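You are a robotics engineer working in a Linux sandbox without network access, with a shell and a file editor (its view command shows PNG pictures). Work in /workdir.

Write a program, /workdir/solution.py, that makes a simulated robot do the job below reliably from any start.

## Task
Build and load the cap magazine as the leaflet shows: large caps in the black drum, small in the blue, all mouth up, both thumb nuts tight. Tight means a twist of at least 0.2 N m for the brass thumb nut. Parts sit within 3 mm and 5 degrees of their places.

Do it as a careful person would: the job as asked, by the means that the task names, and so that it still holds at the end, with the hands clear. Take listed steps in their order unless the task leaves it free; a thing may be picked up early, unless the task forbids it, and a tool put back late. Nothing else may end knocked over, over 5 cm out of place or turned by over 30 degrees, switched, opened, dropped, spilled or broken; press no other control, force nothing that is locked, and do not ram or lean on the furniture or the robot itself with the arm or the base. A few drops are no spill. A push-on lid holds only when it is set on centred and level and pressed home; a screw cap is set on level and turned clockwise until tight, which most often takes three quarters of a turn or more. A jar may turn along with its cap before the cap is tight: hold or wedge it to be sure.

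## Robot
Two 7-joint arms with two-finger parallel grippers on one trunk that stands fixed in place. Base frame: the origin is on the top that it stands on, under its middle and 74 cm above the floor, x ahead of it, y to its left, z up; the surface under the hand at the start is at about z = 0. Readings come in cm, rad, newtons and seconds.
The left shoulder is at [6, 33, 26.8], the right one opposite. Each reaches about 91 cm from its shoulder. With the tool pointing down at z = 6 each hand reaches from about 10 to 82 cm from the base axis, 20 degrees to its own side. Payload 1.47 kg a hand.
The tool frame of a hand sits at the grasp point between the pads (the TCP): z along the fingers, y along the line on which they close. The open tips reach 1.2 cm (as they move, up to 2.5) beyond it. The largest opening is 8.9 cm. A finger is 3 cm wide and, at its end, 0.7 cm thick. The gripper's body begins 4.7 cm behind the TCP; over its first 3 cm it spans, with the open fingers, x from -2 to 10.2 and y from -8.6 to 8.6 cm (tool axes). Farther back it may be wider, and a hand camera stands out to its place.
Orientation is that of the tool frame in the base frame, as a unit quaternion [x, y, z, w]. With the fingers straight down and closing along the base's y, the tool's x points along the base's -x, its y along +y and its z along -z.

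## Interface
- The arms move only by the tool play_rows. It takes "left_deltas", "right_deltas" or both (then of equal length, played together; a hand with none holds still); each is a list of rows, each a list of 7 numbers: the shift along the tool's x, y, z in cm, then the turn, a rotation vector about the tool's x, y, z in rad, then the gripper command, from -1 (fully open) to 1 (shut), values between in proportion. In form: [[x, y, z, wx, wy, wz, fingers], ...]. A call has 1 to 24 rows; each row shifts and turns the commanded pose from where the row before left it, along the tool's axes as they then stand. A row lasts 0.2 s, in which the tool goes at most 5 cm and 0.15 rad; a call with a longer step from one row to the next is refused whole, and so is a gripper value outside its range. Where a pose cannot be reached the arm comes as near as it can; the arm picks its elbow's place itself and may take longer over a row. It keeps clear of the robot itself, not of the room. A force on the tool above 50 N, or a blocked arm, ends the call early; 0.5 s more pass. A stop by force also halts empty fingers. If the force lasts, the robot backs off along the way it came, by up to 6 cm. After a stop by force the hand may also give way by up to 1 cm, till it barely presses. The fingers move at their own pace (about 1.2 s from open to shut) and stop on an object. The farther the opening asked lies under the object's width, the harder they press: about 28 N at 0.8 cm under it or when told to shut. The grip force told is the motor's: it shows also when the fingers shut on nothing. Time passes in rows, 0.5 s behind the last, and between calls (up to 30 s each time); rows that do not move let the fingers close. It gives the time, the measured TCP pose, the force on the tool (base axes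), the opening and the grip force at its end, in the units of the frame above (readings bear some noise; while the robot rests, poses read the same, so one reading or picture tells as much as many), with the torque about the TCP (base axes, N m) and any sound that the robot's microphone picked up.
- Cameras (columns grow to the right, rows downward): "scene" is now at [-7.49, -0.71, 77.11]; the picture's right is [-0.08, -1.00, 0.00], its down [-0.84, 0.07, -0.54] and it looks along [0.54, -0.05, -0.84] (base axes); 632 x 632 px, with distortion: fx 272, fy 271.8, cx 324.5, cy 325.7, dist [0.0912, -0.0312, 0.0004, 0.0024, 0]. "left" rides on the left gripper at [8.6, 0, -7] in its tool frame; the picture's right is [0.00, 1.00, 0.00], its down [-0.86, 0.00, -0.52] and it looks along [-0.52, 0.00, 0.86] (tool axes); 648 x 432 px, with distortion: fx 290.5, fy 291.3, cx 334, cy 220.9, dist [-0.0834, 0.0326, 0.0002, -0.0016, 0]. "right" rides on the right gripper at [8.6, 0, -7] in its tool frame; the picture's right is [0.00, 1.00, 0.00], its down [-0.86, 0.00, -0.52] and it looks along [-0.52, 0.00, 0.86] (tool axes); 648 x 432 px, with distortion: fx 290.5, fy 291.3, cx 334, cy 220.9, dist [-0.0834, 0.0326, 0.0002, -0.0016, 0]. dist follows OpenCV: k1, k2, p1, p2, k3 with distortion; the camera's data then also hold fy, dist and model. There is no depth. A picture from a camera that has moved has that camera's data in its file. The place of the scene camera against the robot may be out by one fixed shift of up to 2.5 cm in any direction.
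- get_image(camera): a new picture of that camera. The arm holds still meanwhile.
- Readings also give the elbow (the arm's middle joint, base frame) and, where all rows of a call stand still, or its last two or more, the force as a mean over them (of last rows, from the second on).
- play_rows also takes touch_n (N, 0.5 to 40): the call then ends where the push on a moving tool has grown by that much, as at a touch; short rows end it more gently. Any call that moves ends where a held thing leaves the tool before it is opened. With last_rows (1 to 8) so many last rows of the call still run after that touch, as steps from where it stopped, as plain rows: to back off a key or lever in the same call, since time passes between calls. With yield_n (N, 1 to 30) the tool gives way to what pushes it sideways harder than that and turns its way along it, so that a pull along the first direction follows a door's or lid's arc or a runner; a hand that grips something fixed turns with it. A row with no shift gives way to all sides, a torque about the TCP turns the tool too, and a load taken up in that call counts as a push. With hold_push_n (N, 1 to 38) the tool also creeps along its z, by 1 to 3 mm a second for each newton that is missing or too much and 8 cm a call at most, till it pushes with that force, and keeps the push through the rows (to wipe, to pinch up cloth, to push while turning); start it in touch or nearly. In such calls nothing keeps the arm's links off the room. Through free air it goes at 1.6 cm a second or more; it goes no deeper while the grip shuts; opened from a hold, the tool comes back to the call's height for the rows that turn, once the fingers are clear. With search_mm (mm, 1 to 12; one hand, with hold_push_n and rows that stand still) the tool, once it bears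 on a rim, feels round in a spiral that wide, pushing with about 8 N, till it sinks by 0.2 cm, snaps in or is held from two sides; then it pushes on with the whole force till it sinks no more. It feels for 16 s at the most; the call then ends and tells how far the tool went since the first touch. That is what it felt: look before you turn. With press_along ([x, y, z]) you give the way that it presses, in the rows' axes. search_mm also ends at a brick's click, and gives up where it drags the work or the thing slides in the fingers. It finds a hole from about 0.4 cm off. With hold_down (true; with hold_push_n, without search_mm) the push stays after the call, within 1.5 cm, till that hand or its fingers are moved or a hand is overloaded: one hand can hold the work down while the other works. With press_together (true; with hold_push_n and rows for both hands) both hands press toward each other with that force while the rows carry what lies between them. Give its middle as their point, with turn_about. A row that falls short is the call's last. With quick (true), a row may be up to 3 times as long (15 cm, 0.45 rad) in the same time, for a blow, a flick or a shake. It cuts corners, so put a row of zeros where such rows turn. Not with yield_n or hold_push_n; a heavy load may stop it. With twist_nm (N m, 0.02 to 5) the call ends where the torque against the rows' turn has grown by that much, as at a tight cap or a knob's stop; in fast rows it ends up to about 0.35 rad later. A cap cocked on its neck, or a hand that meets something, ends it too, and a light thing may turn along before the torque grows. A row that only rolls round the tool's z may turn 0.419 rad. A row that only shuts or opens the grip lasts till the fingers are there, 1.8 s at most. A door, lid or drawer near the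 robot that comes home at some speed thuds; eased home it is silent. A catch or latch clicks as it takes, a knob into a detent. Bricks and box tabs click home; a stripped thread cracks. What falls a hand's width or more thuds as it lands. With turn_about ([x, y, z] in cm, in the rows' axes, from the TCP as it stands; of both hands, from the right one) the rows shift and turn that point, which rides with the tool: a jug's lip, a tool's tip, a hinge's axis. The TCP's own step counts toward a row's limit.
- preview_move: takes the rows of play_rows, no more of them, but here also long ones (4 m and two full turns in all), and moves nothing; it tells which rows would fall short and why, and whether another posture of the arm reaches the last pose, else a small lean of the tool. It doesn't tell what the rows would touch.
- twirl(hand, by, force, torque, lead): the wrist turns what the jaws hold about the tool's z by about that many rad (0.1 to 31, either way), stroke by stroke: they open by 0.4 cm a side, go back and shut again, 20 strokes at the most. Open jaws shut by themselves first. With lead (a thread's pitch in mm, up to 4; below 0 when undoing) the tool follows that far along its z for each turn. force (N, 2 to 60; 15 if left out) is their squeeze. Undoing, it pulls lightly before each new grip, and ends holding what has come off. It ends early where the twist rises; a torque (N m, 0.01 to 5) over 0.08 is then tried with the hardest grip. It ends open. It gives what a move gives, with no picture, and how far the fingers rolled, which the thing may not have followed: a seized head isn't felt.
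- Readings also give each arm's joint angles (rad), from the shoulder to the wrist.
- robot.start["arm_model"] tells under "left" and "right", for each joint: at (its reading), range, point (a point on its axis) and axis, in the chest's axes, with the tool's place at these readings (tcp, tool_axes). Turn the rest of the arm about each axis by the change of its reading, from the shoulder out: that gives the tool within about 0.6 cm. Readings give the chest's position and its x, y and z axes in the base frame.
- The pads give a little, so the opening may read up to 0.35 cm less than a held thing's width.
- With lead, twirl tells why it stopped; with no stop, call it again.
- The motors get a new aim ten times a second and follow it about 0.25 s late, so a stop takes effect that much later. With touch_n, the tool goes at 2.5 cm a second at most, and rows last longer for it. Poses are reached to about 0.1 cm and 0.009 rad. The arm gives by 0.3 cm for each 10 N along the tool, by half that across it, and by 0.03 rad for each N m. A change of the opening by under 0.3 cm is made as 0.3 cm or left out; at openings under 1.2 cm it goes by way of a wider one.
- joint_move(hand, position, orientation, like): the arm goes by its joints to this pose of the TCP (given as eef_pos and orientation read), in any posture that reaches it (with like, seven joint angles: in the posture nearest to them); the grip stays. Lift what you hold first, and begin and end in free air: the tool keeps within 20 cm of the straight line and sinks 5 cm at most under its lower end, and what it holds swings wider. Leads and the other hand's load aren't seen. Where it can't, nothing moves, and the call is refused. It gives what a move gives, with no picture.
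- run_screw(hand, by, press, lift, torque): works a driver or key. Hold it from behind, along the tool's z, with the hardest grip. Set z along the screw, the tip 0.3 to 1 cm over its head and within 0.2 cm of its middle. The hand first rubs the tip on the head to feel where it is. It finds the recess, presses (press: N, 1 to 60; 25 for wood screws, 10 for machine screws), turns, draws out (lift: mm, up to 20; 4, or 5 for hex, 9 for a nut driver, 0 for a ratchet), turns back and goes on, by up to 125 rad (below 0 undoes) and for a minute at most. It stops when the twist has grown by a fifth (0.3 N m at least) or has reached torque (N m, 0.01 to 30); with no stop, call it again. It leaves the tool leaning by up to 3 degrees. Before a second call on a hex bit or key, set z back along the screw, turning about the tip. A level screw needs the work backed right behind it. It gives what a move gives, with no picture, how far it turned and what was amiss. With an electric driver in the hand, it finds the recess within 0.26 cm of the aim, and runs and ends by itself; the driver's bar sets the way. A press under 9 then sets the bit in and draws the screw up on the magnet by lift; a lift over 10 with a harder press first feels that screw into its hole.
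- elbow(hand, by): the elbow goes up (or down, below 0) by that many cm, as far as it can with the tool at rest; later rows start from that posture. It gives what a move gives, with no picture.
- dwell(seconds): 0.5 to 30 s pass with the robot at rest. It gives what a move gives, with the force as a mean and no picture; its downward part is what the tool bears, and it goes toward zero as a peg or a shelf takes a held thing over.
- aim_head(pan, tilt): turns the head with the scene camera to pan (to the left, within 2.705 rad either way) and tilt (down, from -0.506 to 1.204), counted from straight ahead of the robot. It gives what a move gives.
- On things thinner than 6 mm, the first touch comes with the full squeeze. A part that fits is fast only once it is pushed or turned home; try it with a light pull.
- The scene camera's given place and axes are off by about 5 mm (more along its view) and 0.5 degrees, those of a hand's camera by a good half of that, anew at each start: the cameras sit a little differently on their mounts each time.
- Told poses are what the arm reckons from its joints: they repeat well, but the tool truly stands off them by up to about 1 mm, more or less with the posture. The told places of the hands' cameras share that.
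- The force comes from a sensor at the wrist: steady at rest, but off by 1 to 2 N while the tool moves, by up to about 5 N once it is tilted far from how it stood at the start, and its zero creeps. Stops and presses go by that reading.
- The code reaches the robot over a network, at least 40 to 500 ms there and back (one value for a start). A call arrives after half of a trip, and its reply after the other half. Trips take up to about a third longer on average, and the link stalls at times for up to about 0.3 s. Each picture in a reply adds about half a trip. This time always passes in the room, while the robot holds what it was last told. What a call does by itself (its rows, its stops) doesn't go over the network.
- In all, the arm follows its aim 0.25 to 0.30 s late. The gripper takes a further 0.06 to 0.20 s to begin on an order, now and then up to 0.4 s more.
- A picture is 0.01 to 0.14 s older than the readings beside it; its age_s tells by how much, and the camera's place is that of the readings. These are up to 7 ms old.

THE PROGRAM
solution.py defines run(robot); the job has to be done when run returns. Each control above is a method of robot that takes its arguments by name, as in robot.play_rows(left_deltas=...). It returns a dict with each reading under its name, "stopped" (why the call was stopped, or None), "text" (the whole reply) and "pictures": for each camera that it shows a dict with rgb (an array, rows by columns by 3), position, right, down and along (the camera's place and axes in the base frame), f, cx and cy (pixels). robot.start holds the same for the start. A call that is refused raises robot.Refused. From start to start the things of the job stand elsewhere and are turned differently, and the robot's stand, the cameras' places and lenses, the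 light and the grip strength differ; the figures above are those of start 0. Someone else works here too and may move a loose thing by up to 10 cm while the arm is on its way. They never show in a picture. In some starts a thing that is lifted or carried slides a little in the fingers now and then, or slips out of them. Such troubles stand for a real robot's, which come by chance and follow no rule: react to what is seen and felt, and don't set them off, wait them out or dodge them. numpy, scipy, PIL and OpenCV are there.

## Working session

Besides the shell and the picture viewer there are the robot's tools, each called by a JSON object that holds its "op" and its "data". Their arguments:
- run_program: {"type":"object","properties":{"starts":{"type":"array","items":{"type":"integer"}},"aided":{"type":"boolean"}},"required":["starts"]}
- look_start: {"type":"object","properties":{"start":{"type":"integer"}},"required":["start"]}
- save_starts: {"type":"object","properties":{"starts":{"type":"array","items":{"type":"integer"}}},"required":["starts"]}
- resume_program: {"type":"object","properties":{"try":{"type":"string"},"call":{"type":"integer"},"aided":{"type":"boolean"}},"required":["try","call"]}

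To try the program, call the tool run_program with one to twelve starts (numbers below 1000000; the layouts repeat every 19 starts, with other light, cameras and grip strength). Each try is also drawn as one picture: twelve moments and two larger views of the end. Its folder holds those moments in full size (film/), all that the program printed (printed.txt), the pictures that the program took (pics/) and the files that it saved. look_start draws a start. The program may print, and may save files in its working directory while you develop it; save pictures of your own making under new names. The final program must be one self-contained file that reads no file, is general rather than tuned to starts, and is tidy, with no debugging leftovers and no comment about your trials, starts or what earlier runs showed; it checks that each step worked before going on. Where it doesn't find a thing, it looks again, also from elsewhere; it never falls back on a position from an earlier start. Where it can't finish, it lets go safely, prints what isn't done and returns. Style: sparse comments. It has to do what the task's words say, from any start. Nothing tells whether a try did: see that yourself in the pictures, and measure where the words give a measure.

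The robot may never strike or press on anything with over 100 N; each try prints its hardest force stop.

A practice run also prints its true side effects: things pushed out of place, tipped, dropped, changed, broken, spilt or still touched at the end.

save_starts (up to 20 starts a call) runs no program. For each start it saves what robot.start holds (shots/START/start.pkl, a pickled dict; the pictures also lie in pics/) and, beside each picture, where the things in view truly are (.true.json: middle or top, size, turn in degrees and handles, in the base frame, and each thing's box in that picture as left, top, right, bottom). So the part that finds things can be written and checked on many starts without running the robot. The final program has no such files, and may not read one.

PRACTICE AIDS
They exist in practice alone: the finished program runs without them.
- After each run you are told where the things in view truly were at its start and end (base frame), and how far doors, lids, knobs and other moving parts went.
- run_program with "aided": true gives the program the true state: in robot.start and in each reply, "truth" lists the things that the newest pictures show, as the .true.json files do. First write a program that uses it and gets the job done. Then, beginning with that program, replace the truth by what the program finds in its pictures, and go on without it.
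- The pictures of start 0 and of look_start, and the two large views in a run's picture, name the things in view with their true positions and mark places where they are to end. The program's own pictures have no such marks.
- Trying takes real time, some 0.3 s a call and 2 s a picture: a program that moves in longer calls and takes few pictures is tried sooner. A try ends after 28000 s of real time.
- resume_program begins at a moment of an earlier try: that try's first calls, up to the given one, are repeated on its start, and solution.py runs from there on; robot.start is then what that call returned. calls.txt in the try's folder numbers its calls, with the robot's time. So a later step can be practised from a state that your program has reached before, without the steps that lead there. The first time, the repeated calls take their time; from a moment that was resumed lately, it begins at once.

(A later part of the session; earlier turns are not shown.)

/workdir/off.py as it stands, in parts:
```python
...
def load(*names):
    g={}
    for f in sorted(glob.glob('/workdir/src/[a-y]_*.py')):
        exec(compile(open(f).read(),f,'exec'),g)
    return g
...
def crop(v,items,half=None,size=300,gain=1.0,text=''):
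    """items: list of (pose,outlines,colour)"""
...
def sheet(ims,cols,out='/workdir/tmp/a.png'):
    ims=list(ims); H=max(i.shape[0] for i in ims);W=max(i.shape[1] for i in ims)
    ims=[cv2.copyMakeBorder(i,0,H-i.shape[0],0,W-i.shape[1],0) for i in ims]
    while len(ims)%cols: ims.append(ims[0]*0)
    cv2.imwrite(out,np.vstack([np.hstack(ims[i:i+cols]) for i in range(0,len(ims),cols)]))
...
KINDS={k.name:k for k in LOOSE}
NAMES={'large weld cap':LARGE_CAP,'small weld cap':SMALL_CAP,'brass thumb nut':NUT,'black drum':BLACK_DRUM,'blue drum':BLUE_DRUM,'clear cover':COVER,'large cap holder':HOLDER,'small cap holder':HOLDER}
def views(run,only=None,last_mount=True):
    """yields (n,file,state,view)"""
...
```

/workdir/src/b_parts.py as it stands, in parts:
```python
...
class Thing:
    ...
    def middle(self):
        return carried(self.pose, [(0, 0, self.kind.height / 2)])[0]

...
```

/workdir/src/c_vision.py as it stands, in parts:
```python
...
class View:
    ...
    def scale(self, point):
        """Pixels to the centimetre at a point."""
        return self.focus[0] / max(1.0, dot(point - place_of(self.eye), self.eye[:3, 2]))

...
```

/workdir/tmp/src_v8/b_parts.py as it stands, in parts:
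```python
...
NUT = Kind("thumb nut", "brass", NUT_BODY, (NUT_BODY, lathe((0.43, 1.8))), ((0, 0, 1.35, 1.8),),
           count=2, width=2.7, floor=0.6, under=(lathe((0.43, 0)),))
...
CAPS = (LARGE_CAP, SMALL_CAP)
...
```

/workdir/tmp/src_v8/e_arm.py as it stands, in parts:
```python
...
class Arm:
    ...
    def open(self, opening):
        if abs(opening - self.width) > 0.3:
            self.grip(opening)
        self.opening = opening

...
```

```bash
cd /workdir; grep -v "^\[" runs/035_start111/log.txt | grep -n "stance\|steadied\|confirm.*\[[0-9]" | cut -c1-200 | tail -75
```

```text
397:  stance [38.05  3.17  1.9 ] shift [ 0.01 -0.01] lean [0.6 1. ] 1.1 TRUE small weld cap d=[0.05 0.03 0.  ] dyaw 0.0 tilt 0
398:  stance [31.81  3.17  1.9 ] shift [-0.01 -0.1 ] lean [-1.   0.1] 1.0 TRUE small weld cap d=[ 0.09 -0.07  0.  ] dyaw 0.0 tilt 0
399:  stance [38.05 -0.43  1.9 ] shift [-0.01 -0.02] lean [-0.8  0.7] 1.0 TRUE small weld cap d=[0.05 0.03 0.  ] dyaw 0.0 tilt 0
400:  stance [31.81 -0.43  1.9 ] shift [-0.01 -0.07] lean [-0.8 -0.3] 0.9 TRUE small weld cap d=[-0.01 -0.07  0.  ] dyaw 0.0 tilt 0
401:  stance [34.93 -2.23  1.9 ] shift [ 0.05 -0.09] lean [-0.3 -0. ] 0.3 TRUE small weld cap d=[ 0.07 -0.07  0.  ] dyaw 0.0 tilt 0
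402:  confirm True ['TRUE large weld cap d=[-0.03  0.03  0.  ] dyaw 0.0 tilt 0'] [0, 0, 0, 0, 0, 9, 0, 0, 0, 0, 0, 0, 0, 0, 0, 0]
403:  stance [34.93  8.97  1.7 ] shift [-0.11  0.  ] lean [ 0.5 -0.3] 0.6 TRUE large weld cap d=[-0.03  0.03  0.  ] dyaw 0.0 tilt 0
404:  stance [38.05 10.77  1.7 ] shift [-0.08 -0.13] lean [0.4 0.2] 0.5 TRUE large weld cap d=[-0.05 -0.07  0.  ] dyaw 0.0 tilt 0
405:  stance [31.81 10.77  1.7 ] shift [-0.06  0.12] lean [0.1 0.6] 0.6 TRUE large weld cap d=[-0.01  0.13  0.  ] dyaw 0.0 tilt 0
406:  stance [38.05 14.37  1.7 ] shift [ 0.07 -0.05] lean [-4.9  8.4] 9.7 TRUE large weld cap d=[ 0.15 -0.17  0.  ] dyaw 0.0 tilt 9
407:  stance [31.81 14.37  1.7 ] shift [0.14 0.11] lean [-0.2  0.8] 0.9 TRUE large weld cap d=[0.19 0.13 0.  ] dyaw 0.0 tilt 0
408:  stance [34.93 16.17  1.7 ] shift [ 0.19 -0.03] lean [0.1 0.6] 0.6 TRUE large weld cap d=[0.27 0.03 0.  ] dyaw 0.0 tilt 0
409:  steadied TRUE large weld cap d=[ 0.15 -0.17  0.  ] dyaw 0.0 tilt 9
410:  stance [34.93  4.97  1.9 ] shift [ 0.02 -0.05] lean [-0.4  0.3] 0.5 TRUE small weld cap d=[0.07 0.03 0.  ] dyaw 0.0 tilt 0
411:  stance [38.05  3.17  1.9 ] shift [-0.02 -0.02] lean [-0.  -0.2] 0.2 TRUE small weld cap d=[0.05 0.03 0.  ] dyaw 0.0 tilt 0
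412:  stance [31.81  3.17  1.9 ] shift [-0.01 -0.11] lean [0.3 1.1] 1.2 TRUE small weld cap d=[ 0.09 -0.07  0.  ] dyaw 0.0 tilt 0
413:  stance [38.05 -0.43  1.9 ] shift [ 0. -0.] lean [1.1 0.1] 1.1 TRUE small weld cap d=[0.05 0.03 0.  ] dyaw 0.0 tilt 0
414:  stance [31.81 -0.43  1.9 ] shift [-0.03 -0.09] lean [-0.4  0.3] 0.5 TRUE small weld cap d=[-0.01 -0.07  0.  ] dyaw 0.0 tilt 0
415:  stance [34.93 -2.23  1.9 ] shift [ 0.02 -0.05] lean [-0.2 -0.2] 0.3 TRUE small weld cap d=[ 0.07 -0.07  0.  ] dyaw 0.0 tilt 0
416:  confirm True ['TRUE large weld cap d=[-0.03  0.03  0.  ] dyaw 0.0 tilt 0'] [0, 0, 0, 0, 0, 14, 0, 0, 0, 0, 0, 0, 0, 0, 0, 0]
417:  stance [34.93  8.97  1.7 ] shift [-0.08  0.04] lean [-0.5 -0.8] 0.9 TRUE large weld cap d=[-0.03  0.03  0.  ] dyaw 0.0 tilt 0
418:  stance [38.05 10.77  1.7 ] shift [-0.05 -0.07] lean [ 0.5 -0.1] 0.5 TRUE large weld cap d=[-0.05 -0.07  0.  ] dyaw 0.0 tilt 0
419:  stance [31.81 10.77  1.7 ] shift [-0.05  0.17] lean [-1.9  0.9] 2.1 TRUE large weld cap d=[-0.01  0.13  0.  ] dyaw 0.0 tilt 0
420:  stance [38.05 14.37  1.7 ] shift [-0.06  0.04] lean [-6.3 11.5] 13.1 TRUE large weld cap d=[ 0.15 -0.07  0.  ] dyaw 0.0 tilt 14
421:  stance [31.81 14.37  1.7 ] shift [0.07 0.15] lean [ 0.4 -0.4] 0.6 TRUE large weld cap d=[0.09 0.13 0.  ] dyaw 0.0 tilt 0
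422:  stance [34.93 16.17  1.7 ] shift [0.15 0.02] lean [0.3 0.4] 0.5 TRUE large weld cap d=[0.17 0.03 0.  ] dyaw 0.0 tilt 0
423:  steadied TRUE large weld cap d=[ 0.15 -0.07  0.  ] dyaw 0.0 tilt 14
424:  stance [34.93  4.97  1.9 ] shift [-0.02  0.01] lean [ 0.3 -0.1] 0.3 TRUE small weld cap d=[0.07 0.03 0.  ] dyaw 0.0 tilt 0
425:  stance [38.05  3.17  1.9 ] shift [-0.08 -0.01] lean [1.2 0.2] 1.2 TRUE small weld cap d=[0.05 0.03 0.  ] dyaw 0.0 tilt 0
426:  stance [31.81  3.17  1.9 ] shift [-0.04 -0.03] lean [-0.4  0.2] 0.5 TRUE small weld cap d=[ 0.09 -0.07  0.  ] dyaw 0.0 tilt 0
427:  stance [38.05 -0.43  1.9 ] shift [0.   0.02] lean [ 0.9 -0.1] 0.9 TRUE small weld cap d=[0.05 0.03 0.  ] dyaw 0.0 tilt 0
428:  stance [31.81 -0.43  1.9 ] shift [-0.04 -0.06] lean [0.2 0.9] 0.9 TRUE small weld cap d=[-0.01 -0.07  0.  ] dyaw 0.0 tilt 0
429:  stance [34.93 -2.23  1.9 ] shift [ 0.03 -0.06] lean [-0.3 -0.8] 0.9 TRUE small weld cap d=[ 0.07 -0.07  0.  ] dyaw 0.0 tilt 0
430:  confirm True ['TRUE large weld cap d=[-0.03  0.03  0.  ] dyaw 0.0 tilt 0'] [0, 0, 0, 0, 0, 8, 0, 0, 0, 0, 0, 0, 0, 0, 0, 0]
431:  stance [34.93  8.97  1.7 ] shift [-0.09  0.01] lean [-0.5 -0.9] 1.1 TRUE large weld cap d=[-0.03  0.03  0.  ] dyaw 0.0 tilt 0
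432:  stance [38.05 10.77  1.7 ] shift [-0.06 -0.09] lean [-1.1 -0.1] 1.1 TRUE large weld cap d=[-0.05 -0.07  0.  ] dyaw 0.0 tilt 0
433:  stance [31.81 10.77  1.7 ] shift [-0.05  0.14] lean [-1.3 -0.6] 1.4 TRUE large weld cap d=[-0.01  0.13  0.  ] dyaw 0.0 tilt 0
434:  stance [38.05 14.37  1.7 ] shift [ 0.03 -0.1 ] lean [-6.7  5.3] 8.5 TRUE large weld cap d=[ 0.15 -0.17  0.  ] dyaw 0.0 tilt 8
435:  stance [31.81 14.37  1.7 ] shift [0.11 0.13] lean [-1.1 -0.1] 1.1 TRUE large weld cap d=[0.19 0.13 0.  ] dyaw 0.0 tilt 0
436:  stance [34.93 16.17  1.7 ] shift [0.21 0.01] lean [-0.   1.1] 1.1 TRUE large weld cap d=[0.17 0.03 0.  ] dyaw 0.0 tilt 0
437:  steadied TRUE large weld cap d=[ 0.15 -0.17  0.  ] dyaw 0.0 tilt 8
438:  stance [34.93  4.97  1.9 ] shift [ 0.06 -0.08] lean [-0.2 -0. ] 0.2 TRUE small weld cap d=[0.07 0.03 0.  ] dyaw 0.0 tilt 0
439:  stance [38.05  3.17  1.9 ] shift [ 0.01 -0.03] lean [0.2 0.9] 0.9 TRUE small weld cap d=[0.05 0.03 0.  ] dyaw 0.0 tilt 0
440:  stance [31.81  3.17  1.9 ] shift [-0.01 -0.11] lean [-0.9 -0.3] 1.0 TRUE small weld cap d=[ 0.09 -0.07  0.  ] dyaw 0.0 tilt 0
441:  stance [38.05 -0.43  1.9 ] shift [-0.01 -0.02] lean [-0.9  0.2] 1.0 TRUE small weld cap d=[0.05 0.03 0.  ] dyaw 0.0 tilt 0
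442:  stance [31.81 -0.43  1.9 ] shift [-0.01 -0.09] lean [-0.3 -0. ] 0.3 TRUE small weld cap d=[-0.01 -0.07  0.  ] dyaw 0.0 tilt 0
443:  stance [34.93 -2.23  1.9 ] shift [ 0.05 -0.09] lean [-1.2  0.2] 1.2 TRUE small weld cap d=[ 0.07 -0.07  0.  ] dyaw 0.0 tilt 0
444:  confirm True ['TRUE large weld cap d=[-0.03  0.03  0.  ] dyaw 0.0 tilt 0'] [0, 0, 0, 0, 0, 9, 0, 0, 0, 0, 0, 0, 0, 0, 0, 0]
445:  stance [34.93  8.97  1.7 ] shift [-0.1   0.01] lean [ 0.7 -0.5] 0.9 TRUE large weld cap d=[-0.03  0.03  0.  ] dyaw 0.0 tilt 0
446:  stance [38.05 10.77  1.7 ] shift [-0.07 -0.1 ] lean [0.3 0.2] 0.4 TRUE large weld cap d=[-0.05 -0.07  0.  ] dyaw 0.0 tilt 0
447:  stance [31.81 10.77  1.7 ] shift [-0.06  0.11] lean [-0.1  0.2] 0.3 TRUE large weld cap d=[-0.01  0.13  0.  ] dyaw 0.0 tilt 0
448:  stance [38.05 14.37  1.7 ] shift [ 0.02 -0.04] lean [-6.8  6.7] 9.5 TRUE large weld cap d=[ 0.15 -0.07  0.  ] dyaw 0.0 tilt 9
449:  stance [31.81 14.37  1.7 ] shift [0.11 0.12] lean [-0.8  1.4] 1.6 TRUE large weld cap d=[0.09 0.13 0.  ] dyaw 0.0 tilt 0
450:  stance [34.93 16.17  1.7 ] shift [ 0.16 -0.  ] lean [-0.1  0.9] 0.9 TRUE large weld cap d=[0.17 0.03 0.  ] dyaw 0.0 tilt 0
451:  steadied TRUE large weld cap d=[ 0.15 -0.07  0.  ] dyaw 0.0 tilt 9
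452:  stance [34.93  4.97  1.9 ] shift [ 0.03 -0.03] lean [-0.7  0.3] 0.7 TRUE small weld cap d=[0.07 0.03 0.  ] dyaw 0.0 tilt 0
453:  stance [38.05  3.17  1.9 ] shift [-0.  0.] lean [1.1 0.1] 1.1 TRUE small weld cap d=[0.05 0.03 0.  ] dyaw 0.0 tilt 0
454:  stance [31.81  3.17  1.9 ] shift [-0.   -0.09] lean [-0.4  0.5] 0.7 TRUE small weld cap d=[ 0.09 -0.07  0.  ] dyaw 0.0 tilt 0
455:  stance [38.05 -0.43  1.9 ] shift [0.02 0.  ] lean [ 1.1 -0.1] 1.1 TRUE small weld cap d=[0.05 0.03 0.  ] dyaw 0.0 tilt 0
456:  stance [31.81 -0.43  1.9 ] shift [-0.02 -0.07] lean [-1.   0.3] 1.1 TRUE small weld cap d=[-0.01 -0.07  0.  ] dyaw 0.0 tilt 0
457:  stance [34.93 -2.23  1.9 ] shift [ 0.03 -0.03] lean [ 0.3 -0.6] 0.7 TRUE small weld cap d=[ 0.07 -0.07  0.  ] dyaw 0.0 tilt 0
458:  confirm True ['TRUE large weld cap d=[-0.03  0.03  0.  ] dyaw 0.0 tilt 0'] [0, 0, 0, 0, 0, 10, 0, 0, 0, 0, 0, 0, 0, 0, 0, 0]
459:  stance [34.93  8.97  1.7 ] shift [-0.09  0.01] lean [-0.1 -0.6] 0.6 TRUE large weld cap d=[-0.03  0.03  0.  ] dyaw 0.0 tilt 0
460:  stance [38.05 10.77  1.7 ] shift [-0.06 -0.09] lean [0.7 0.3] 0.8 TRUE large weld cap d=[-0.05 -0.07  0.  ] dyaw 0.0 tilt 0
461:  stance [31.81 10.77  1.7 ] shift [-0.08  0.13] lean [-0.4  0.8] 0.9 TRUE large weld cap d=[-0.01  0.13  0.  ] dyaw 0.0 tilt 0
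462:  stance [38.05 14.37  1.7 ] shift [-0.02 -0.03] lean [-4.3  7.2] 8.4 TRUE large weld cap d=[ 0.15 -0.07  0.  ] dyaw 0.0 tilt 10
463:  stance [31.81 14.37  1.7 ] shift [0.05 0.14] lean [ 0.3 -0.1] 0.3 TRUE large weld cap d=[0.09 0.13 0.  ] dyaw 0.0 tilt 0
464:  stance [34.93 16.17  1.7 ] shift [0.14 0.01] lean [0.3 0.2] 0.3 TRUE large weld cap d=[0.17 0.03 0.  ] dyaw 0.0 tilt 0
465:  steadied TRUE large weld cap d=[ 0.15 -0.07  0.  ] dyaw 0.0 tilt 10
466:  stance [34.93  4.97  1.9 ] shift [-0.02 -0.02] lean [0.7 0.5] 0.8 TRUE small weld cap d=[0.07 0.03 0.  ] dyaw 0.0 tilt 0
467:  stance [38.05  3.17  1.9 ] shift [-0.07 -0.03] lean [ 1.5 -0.2] 1.5 TRUE small weld cap d=[0.05 0.03 0.  ] dyaw 0.0 tilt 0
468:  stance [31.81  3.17  1.9 ] shift [-0.04 -0.05] lean [0.7 0.1] 0.7 TRUE small weld cap d=[ 0.09 -0.07  0.  ] dyaw 0.0 tilt 0
469:  stance [38.05 -0.43  1.9 ] shift [-0.    0.01] lean [1.  0.3] 1.0 TRUE small weld cap d=[0.05 0.03 0.  ] dyaw 0.0 tilt 0
470:  stance [31.81 -0.43  1.9 ] shift [-0.04 -0.07] lean [-0.   0.2] 0.2 TRUE small weld cap d=[-0.01 -0.07  0.  ] dyaw 0.0 tilt 0
471:  stance [34.93 -2.23  1.9 ] shift [ 0.03 -0.07] lean [-0.2 -0.9] 1.0 TRUE small weld cap d=[ 0.07 -0.07  0.  ] dyaw 0.0 tilt 0
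```

```bash
cd /workdir; L=runs/035_start111/log.txt; for n in $(grep -n "steadied" $L | tail -8 | cut -d: -f1); do sed -n "$((n-7)),$((n))p" $L | grep -v "preview" | cut -c1-190; echo; done | head -70; grep -v "^\[" runs/035_start100/log.txt | sed -n 68,80p | cut -c1-200
```

```text
[689] t=1241.5 play_rows l n=1  [ 43.81 -18.3    7.37] yaw 135.0 tilt 0.3 w=2.57 gf=0.1 F=[-0.3, 0.1, -0.5] q=[0.9, 0.7, 0.0, 1.4, -0.0, 1.0, 0.2]  
[690] t=1244.2 joint_move l n=0  [ 43.67 -18.29   4.93] yaw 44.8 tilt 0.0 w=2.57 gf=0.0 F=[-0.2, -0.2, -0.9] q=[0.9, 0.8, 0.0, 1.5, -0.0, 0.9, -1.4]  
[692] t=1245.7 play_rows l n=4 {'touch_n': 5} [ 43.61 -18.25   3.15] yaw 44.9 tilt 0.0 w=2.57 gf=0.1 F=[0.2, -0.4, -0.4] q=[0.9, 0.8, 0.0, 1.5, -0.0, 0.9, -1.4]  
[693] t=1246.9 play_rows l n=1  [ 43.61 -18.25   3.13] yaw 45.0 tilt 0.0 w=1.27 gf=23.0 F=[0.0, 0.1, -0.7] q=[0.9, 0.8, 0.0, 1.5, -0.0, 0.9, -1.4]  
[694] t=1248.2 play_rows l n=1  [ 43.61 -18.25   3.12] yaw 45.0 tilt 0.0 w=2.19 gf=0.1 F=[-0.1, 0.2, -0.8] q=[0.9, 0.8, 0.0, 1.5, -0.0, 0.9, -1.4]  
[695] t=1249.6 play_rows l n=4  [ 43.59 -18.26   7.89] yaw 45.0 tilt 0.0 w=2.19 gf=0.1 F=[-0.1, -0.3, -0.8] q=[0.9, 0.7, 0.1, 1.4, -0.0, 1.0, -1.4]  
  steadied TRUE small weld cap d=[ 0.1   0.05 -0.  ] dyaw 0.0 tilt 0

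[719] t=1286.4 play_rows l n=1  [35.46 10.77  9.9 ] yaw -75.1 tilt 0.2 w=2.83 gf=0.0 F=[-0.6, -0.6, -0.4] q=[0.7, -0.1, -0.0, 2.6, -0.0, 0.7, 2.5]  
[720] t=1289.2 play_rows l n=10  [38.03 14.17  7.46] yaw -110.5 tilt 22.8 w=2.83 gf=0.1 F=[-0.2, -0.4, -1.1] q=[0.7, 0.1, 0.0, 2.5, -0.5, 0.8, 2.3]  
[722] t=1290.5 play_rows l n=3 {'touch_n': 5} [38.04 14.24  5.94] yaw -110.5 tilt 23.0 w=2.83 gf=0.0 F=[-0.5, -0.6, -1.6] q=[0.7, 0.1, 0.0, 2.5, -0.6, 0.8, 2.4]  
[723] t=1292.2 play_rows l n=1  [38.05 14.22  5.98] yaw -110.5 tilt 23.0 w=1.59 gf=22.2 F=[0.0, -0.9, -0.5] q=[0.7, 0.1, 0.0, 2.5, -0.6, 0.8, 2.4]  
[724] t=1293.4 play_rows l n=1  [38.05 14.23  5.97] yaw -110.5 tilt 23.0 w=2.51 gf=0.0 F=[-0.3, -0.6, -1.4] q=[0.7, 0.1, 0.0, 2.5, -0.6, 0.8, 2.4]  
[725] t=1294.9 play_rows l n=4  [38.   14.21 10.64] yaw -110.5 tilt 22.9 w=2.51 gf=0.0 F=[-0.4, -0.5, -1.6] q=[0.7, -0.0, 0.1, 2.5, -0.5, 0.9, 2.3]  
  steadied TRUE large weld cap d=[-0.05  0.13  0.4 ] dyaw 0.0 tilt 37

[742] t=1329.0 joint_move l n=0  [38.23 14.43 10.24] yaw -157.6 tilt 23.1 w=2.89 gf=0.2 F=[0.0, -0.5, -0.2] q=[0.4, 0.1, -0.1, 2.3, 0.3, 1.1, 0.6]  
[743] t=1330.0 play_rows l n=2  [38.21 14.37  7.39] yaw -158.1 tilt 23.0 w=2.89 gf=0.1 F=[0.3, -0.4, -0.1] q=[0.4, 0.2, -0.1, 2.3, 0.3, 1.0, 0.5]  
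[745] t=1331.4 play_rows l n=3 {'touch_n': 5} [38.26 14.38  6.01] yaw -158.1 tilt 23.1 w=2.89 gf=0.0 F=[0.0, -0.2, -0.4] q=[0.4, 0.2, -0.1, 2.3, 0.4, 0.9, 0.5]  
[746] t=1332.6 play_rows l n=1  [38.25 14.39  5.99] yaw -157.7 tilt 22.7 w=1.59 gf=20.7 F=[0.4, -0.8, -0.1] q=[0.4, 0.2, -0.1, 2.3, 0.4, 0.9, 0.5]  
[747] t=1333.8 play_rows l n=1  [38.25 14.39  5.99] yaw -157.7 tilt 22.7 w=2.48 gf=0.1 F=[0.6, -0.9, 0.0] q=[0.4, 0.2, -0.1, 2.3, 0.4, 0.9, 0.5]  
[748] t=1335.3 play_rows l n=4  [38.22 14.45 10.7 ] yaw -157.7 tilt 22.7 w=2.48 gf=0.2 F=[0.0, -0.6, -0.5] q=[0.4, 0.1, -0.1, 2.3, 0.3, 1.1, 0.6]  
  steadied TRUE large weld cap d=[ 0.15 -0.17  0.  ] dyaw 0.0 tilt 13

  stance [34.93 16.17  1.7 ] shift [ 0.19 -0.03] lean [0.1 0.6] 0.6 TRUE large weld cap d=[0.27 0.03 0.  ] dyaw 0.0 tilt 0
[764] t=1366.2 play_rows l n=1  [34.98 12.64 10.26] yaw -75.0 tilt 17.1 w=2.89 gf=0.1 F=[-0.1, -0.2, -0.7] q=[0.5, -0.3, 0.0, 2.8, 0.5, 0.4, 2.0]  
[765] t=1370.4 play_rows l n=17  [37.9  14.29  7.34] yaw -150.0 tilt 22.9 w=2.89 gf=0.1 F=[-0.6, 0.1, -1.6] q=[0.4, -0.1, 0.2, 2.7, -0.8, 0.5, 1.9]  
[767] t=1371.8 play_rows l n=3 {'touch_n': 5} [38.02 14.31  6.02] yaw -150.0 tilt 22.9 w=2.89 gf=0.1 F=[-0.8, -0.2, -1.3] q=[0.4, -0.0, 0.2, 2.7, -0.9, 0.5, 1.9]  
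[768] t=1374.2 play_rows l n=1  [37.93 13.95  6.48] yaw -150.1 tilt 22.6 w=0.65 gf=0.0 F=[-1.6, -1.1, 0.2] q=[0.4, -0.0, 0.2, 2.7, -0.8, 0.5, 1.9] STOP stopped in row 1 (left hand): the held
[769] t=1375.7 play_rows l n=4  [37.91 13.96 11.09] yaw -150.1 tilt 22.6 w=0.65 gf=0.1 F=[-0.8, -0.3, -2.0] q=[0.4, -0.2, 0.2, 2.7, -0.6, 0.6, 1.7]  
  steadied TRUE large weld cap d=[ 0.15 -0.17  0.  ] dyaw 0.0 tilt 9

[786] t=1413.9 joint_move l n=0  [38.26 14.39  9.98] yaw 28.4 tilt 23.1 w=2.83 gf=0.1 F=[0.0, -0.3, -0.3] q=[0.5, 0.1, -0.1, 2.3, 0.4, 1.0, -2.5]  
[787] t=1414.9 play_rows l n=2  [38.13 14.46  7.4 ] yaw 28.8 tilt 22.8 w=2.83 gf=0.0 F=[0.0, -0.7, -0.2] q=[0.5, 0.1, -0.1, 2.4, 0.4, 1.0, -2.5]  
[789] t=1416.2 play_rows l n=3 {'touch_n': 5} [38.25 14.39  5.99] yaw 28.8 tilt 22.8 w=2.83 gf=0.0 F=[-0.1, -1.1, -0.2] q=[0.5, 0.2, -0.1, 2.4, 0.4, 0.9, -2.6]  
[790] t=1417.7 play_rows l n=1  [38.24 14.39  5.99] yaw 28.6 tilt 22.8 w=1.59 gf=21.3 F=[-0.2, 0.0, 0.1] q=[0.5, 0.2, -0.1, 2.4, 0.4, 0.9, -2.6]  
[791] t=1418.9 play_rows l n=1  [38.25 14.39  5.99] yaw 28.6 tilt 22.8 w=2.57 gf=0.1 F=[0.3, -0.8, 0.0] q=[0.5, 0.2, -0.1, 2.4, 0.4, 0.9, -2.6]  
[792] t=1420.3 play_rows l n=4  [38.27 14.4  10.7 ] yaw 28.6 tilt 22.8 w=2.57 gf=0.0 F=[-0.1, -0.4, -0.8] q=[0.5, 0.1, -0.1, 2.3, 0.4, 1.0, -2.5]  
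  steadied TRUE large weld cap d=[ 0.15 -0.07  0.  ] dyaw 0.0 tilt 14

[809] t=1453.8 joint_move l n=0  [37.91 14.15 10.26] yaw 51.5 tilt 11.5 w=2.83 gf=0.1 F=[-0.7, -0.4, -0.9] q=[0.6, -0.1, -0.0, 2.6, -0.3, 0.7, -1.4]  
[810] t=1454.9 play_rows l n=2  [37.99 14.15  7.17] yaw 51.6 tilt 11.4 w=2.83 gf=0.2 F=[-0.6, -0.5, -0.9] q=[0.6, -0.0, -0.0, 2.6, -0.4, 0.6, -1.3]  
[812] t=1456.2 play_rows l n=3 {'touch_n': 5} [37.92 14.15  5.91] yaw 51.7 tilt 11.4 w=2.83 gf=0.1 F=[-0.6, -0.5, -1.3] q=[0.6, 0.0, -0.0, 2.6, -0.4, 0.6, -1.3]  
[813] t=1457.7 play_rows l n=1  [37.92 14.14  5.92] yaw 51.7 tilt 11.4 w=1.57 gf=22.2 F=[-0.7, -0.4, -1.1] q=[0.6, 0.0, -0.0, 2.6, -0.4, 0.6, -1.3]  
[814] t=1458.9 play_rows l n=1  [37.91 14.14  5.92] yaw 51.7 tilt 11.4 w=2.57 gf=0.3 F=[-0.4, -0.4, -1.2] q=[0.6, 0.0, -0.0, 2.6, -0.4, 0.6, -1.3]  
[815] t=1460.3 play_rows l n=4  [37.88 14.14 10.63] yaw 51.6 tilt 11.4 w=2.57 gf=0.1 F=[-0.6, -0.6, -1.2] q=[0.6, -0.1, -0.0, 2.6, -0.3, 0.7, -1.4]  
  steadied TRUE large weld cap d=[ 0.15 -0.17  0.  ] dyaw 0.0 tilt 8

[832] t=1492.3 joint_move l n=0  [38.22 14.48 10.16] yaw -134.5 tilt 22.7 w=2.89 gf=0.0 F=[0.2, -0.8, -0.1] q=[0.5, 0.0, -0.2, 2.4, 0.5, 0.9, 0.8]  
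[833] t=1493.3 play_rows l n=2  [38.17 14.44  7.39] yaw -134.6 tilt 23.2 w=2.89 gf=0.1 F=[-0.1, -0.7, 0.0] q=[0.5, 0.1, -0.2, 2.4, 0.5, 0.9, 0.8]  
[835] t=1494.7 play_rows l n=3 {'touch_n': 5} [38.18 14.42  5.99] yaw -134.6 tilt 22.7 w=2.89 gf=0.0 F=[0.2, -0.7, -0.2] q=[0.5, 0.1, -0.2, 2.5, 0.5, 0.8, 0.7]  
[836] t=1496.1 play_rows l n=1  [38.18 14.42  6.  ] yaw -134.6 tilt 22.7 w=1.59 gf=20.7 F=[-0.1, -0.6, 0.2] q=[0.5, 0.1, -0.2, 2.5, 0.5, 0.8, 0.7]  
[837] t=1497.2 play_rows l n=1  [38.18 14.42  6.  ] yaw -134.6 tilt 22.7 w=2.48 gf=0.0 F=[0.3, -0.5, 0.0] q=[0.5, 0.1, -0.2, 2.5, 0.5, 0.8, 0.7]  
[838] t=1498.6 play_rows l n=4  [38.23 14.44 10.69] yaw -134.6 tilt 22.7 w=2.48 gf=0.0 F=[0.2, -0.6, -0.2] q=[0.5, -0.0, -0.2, 2.4, 0.4, 0.9, 0.8]  
  steadied TRUE large weld cap d=[ 0.15 -0.07  0.  ] dyaw 0.0 tilt 9

[855] t=1531.2 joint_move l n=0  [38.02 14.25  9.91] yaw -149.1 tilt 22.8 w=2.81 gf=0.1 F=[-0.7, -0.4, -1.6] q=[0.6, -0.2, 0.1, 2.7, -0.7, 0.6, 1.8]  
[856] t=1532.2 play_rows l n=2  [37.84 14.31  7.37] yaw -148.9 tilt 23.1 w=2.81 gf=0.1 F=[-0.6, 0.1, -1.5] q=[0.6, -0.1, 0.1, 2.7, -0.8, 0.5, 1.9]  
[858] t=1533.5 play_rows l n=3 {'touch_n': 5} [38.08 14.29  6.02] yaw -149.3 tilt 22.8 w=2.81 gf=0.1 F=[-0.6, -0.5, -1.2] q=[0.6, -0.0, 0.1, 2.7, -0.9, 0.5, 1.9]  
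[859] t=1534.8 play_rows l n=1  [38.09 14.29  6.03] yaw -149.3 tilt 22.8 w=1.57 gf=24.0 F=[-0.7, -0.4, -1.1] q=[0.6, -0.0, 0.1, 2.7, -0.9, 0.5, 1.9]  
[860] t=1536.0 play_rows l n=1  [38.09 14.29  6.02] yaw -149.3 tilt 22.8 w=2.48 gf=0.1 F=[-0.6, -0.4, -1.5] q=[0.6, -0.0, 0.1, 2.7, -0.9, 0.5, 1.9]  
[861] t=1537.5 play_rows l n=4  [38.04 14.31 10.72] yaw -149.3 tilt 22.8 w=2.48 gf=0.0 F=[-0.8, -0.3, -1.4] q=[0.6, -0.2, 0.1, 2.7, -0.7, 0.6, 1.7]  
  steadied TRUE large weld cap d=[ 0.15 -0.07  0.  ] dyaw 0.0 tilt 10

  DROPPING large cap [-1.52  0.81  0.64] False ODD []
  TROUBLE in advance: scripted drop
  absorb: [0, 0, 1, 2, 2, 6, 6] odd [('large cap', [33.4, 0.0, 3.8], -1.0, 0.67)] unseen 286
  plan large cap [33.39  0.01  3.8 ] ('right', np.float64(10.86), '[33.58  0.34  5.92] yaw -120.0 tilt 31.5', 'RESCUE w 1.60')
  absorb: [0, 0, 1, 2, 2, 6, 7] odd [('large cap', [33.4, 0.0, 3.8], -1.0, 0.0), ('small cap', [17.9, -28.0, 0.7], 0.0, np.float64(0.3))] unseen 232
  examine large cap [33.56 -0.03  4.8 ] yaw -0.0 tilt 0.0 0.61 moved 0.0 TRUE large weld cap d=[-0.06 -0.17  0.1 ] dyaw 0.0 tilt 0
  plan large cap [33.56 -0.03  3.8 ] ('right', np.float64(13.79), '[33.89  0.16  5.92] yaw -150.0 tilt 31.5', 'RESCUE w 1.60')
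  absorb: [0, 0, 1, 2, 2, 6, 7] odd [('large cap', [33.6, -0.0, 3.8], -1.0, 0.0), ('small cap', [17.7, -27.6, 0.7], 0.0, np.float64(0.33))] unseen 229
  examine large cap [33.18 -0.3   4.8 ] yaw -0.0 tilt 0.0 0.64 moved 0.0 TRUE large weld cap d=[0.32 0.1  0.1 ] dyaw 0.0 tilt 0
  plan large cap [33.18 -0.3   3.8 ] ('right', np.float64(12.64), '[33.51 -0.49  5.92] yaw 150.0 tilt 31.5', 'RESCUE w 1.60')
  absorb: [0, 0, 1, 2, 2, 6, 7] odd [('large cap', [33.2, -0.3, 3.8], -1.0, 0.0), ('small cap', [17.7, -27.6, 0.7], 0.0, np.float64(0.33))] unseen 228
  examine large cap [33.38 -0.08  4.8 ] yaw -0.0 tilt 0.0 0.64 moved 0.0 TRUE large weld cap d=[ 0.12 -0.12  0.1 ] dyaw 0.0 tilt 0
  plan large cap [33.38 -0.08  3.8 ] ('right', np.float64(14.31), '[33.9  -0.98  5.78] yaw -60.0 tilt 48.7', 'RESCUE w 1.60')
```

```bash
cd /workdir; cat > tmp/g1.py <<'EOF'
import sys; sys.path.insert(0,'/workdir')
from off import *
ims=[]
for run in sorted(glob.glob('runs/03[456]*')):
    S=pickle.load(open(run+'/states.pkl','rb')); ks=list(S); want={}
    seen=[]
    for a,b in zip(ks,ks[1:]):
        for k,p,q in S[b]['loose']:
            kind=KINDS[k]
            if kind.period or any(k==k2 and np.allclose(p,p2) for k2,p2,_ in S[a]['loose']) or q==0: continue
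            th=Thing(kind,p); T=[t for t in S[a]['truth'] if NAMES.get(t['name']) in (*CAPS,NUT)]
            if len(T)>=14 and 0: continue
            if not any(np.linalg.norm((t['centre']-th.middle)[:2])<1.5 for t in T) and not th.upright or (not th.on_table and not any(np.linalg.norm((t['centre']-th.middle)[:2])<1.5 for t in T)):
                if not any(np.linalg.norm(th.middle-m)<1.5 for m in seen): want.setdefault(a,[]).append((th,q)); seen.append(th.middle)
    for n,f,s,v in views(run[5:],set(want)):
        for th,q in want[n]: ims.append(crop(v,[(th.pose,[th.kind.body],(0,255,0))],half=4*v.scale(th.middle),size=150,text=f"{run[5:8]} {run[-3:]} {n}\n{th.kind.name[:5]} z{th.middle[2]:.1f} q{q:.2f}"))
print(len(ims)); sheet(ims[:70],10)
EOF
python tmp/g1.py
```

```text
37
```

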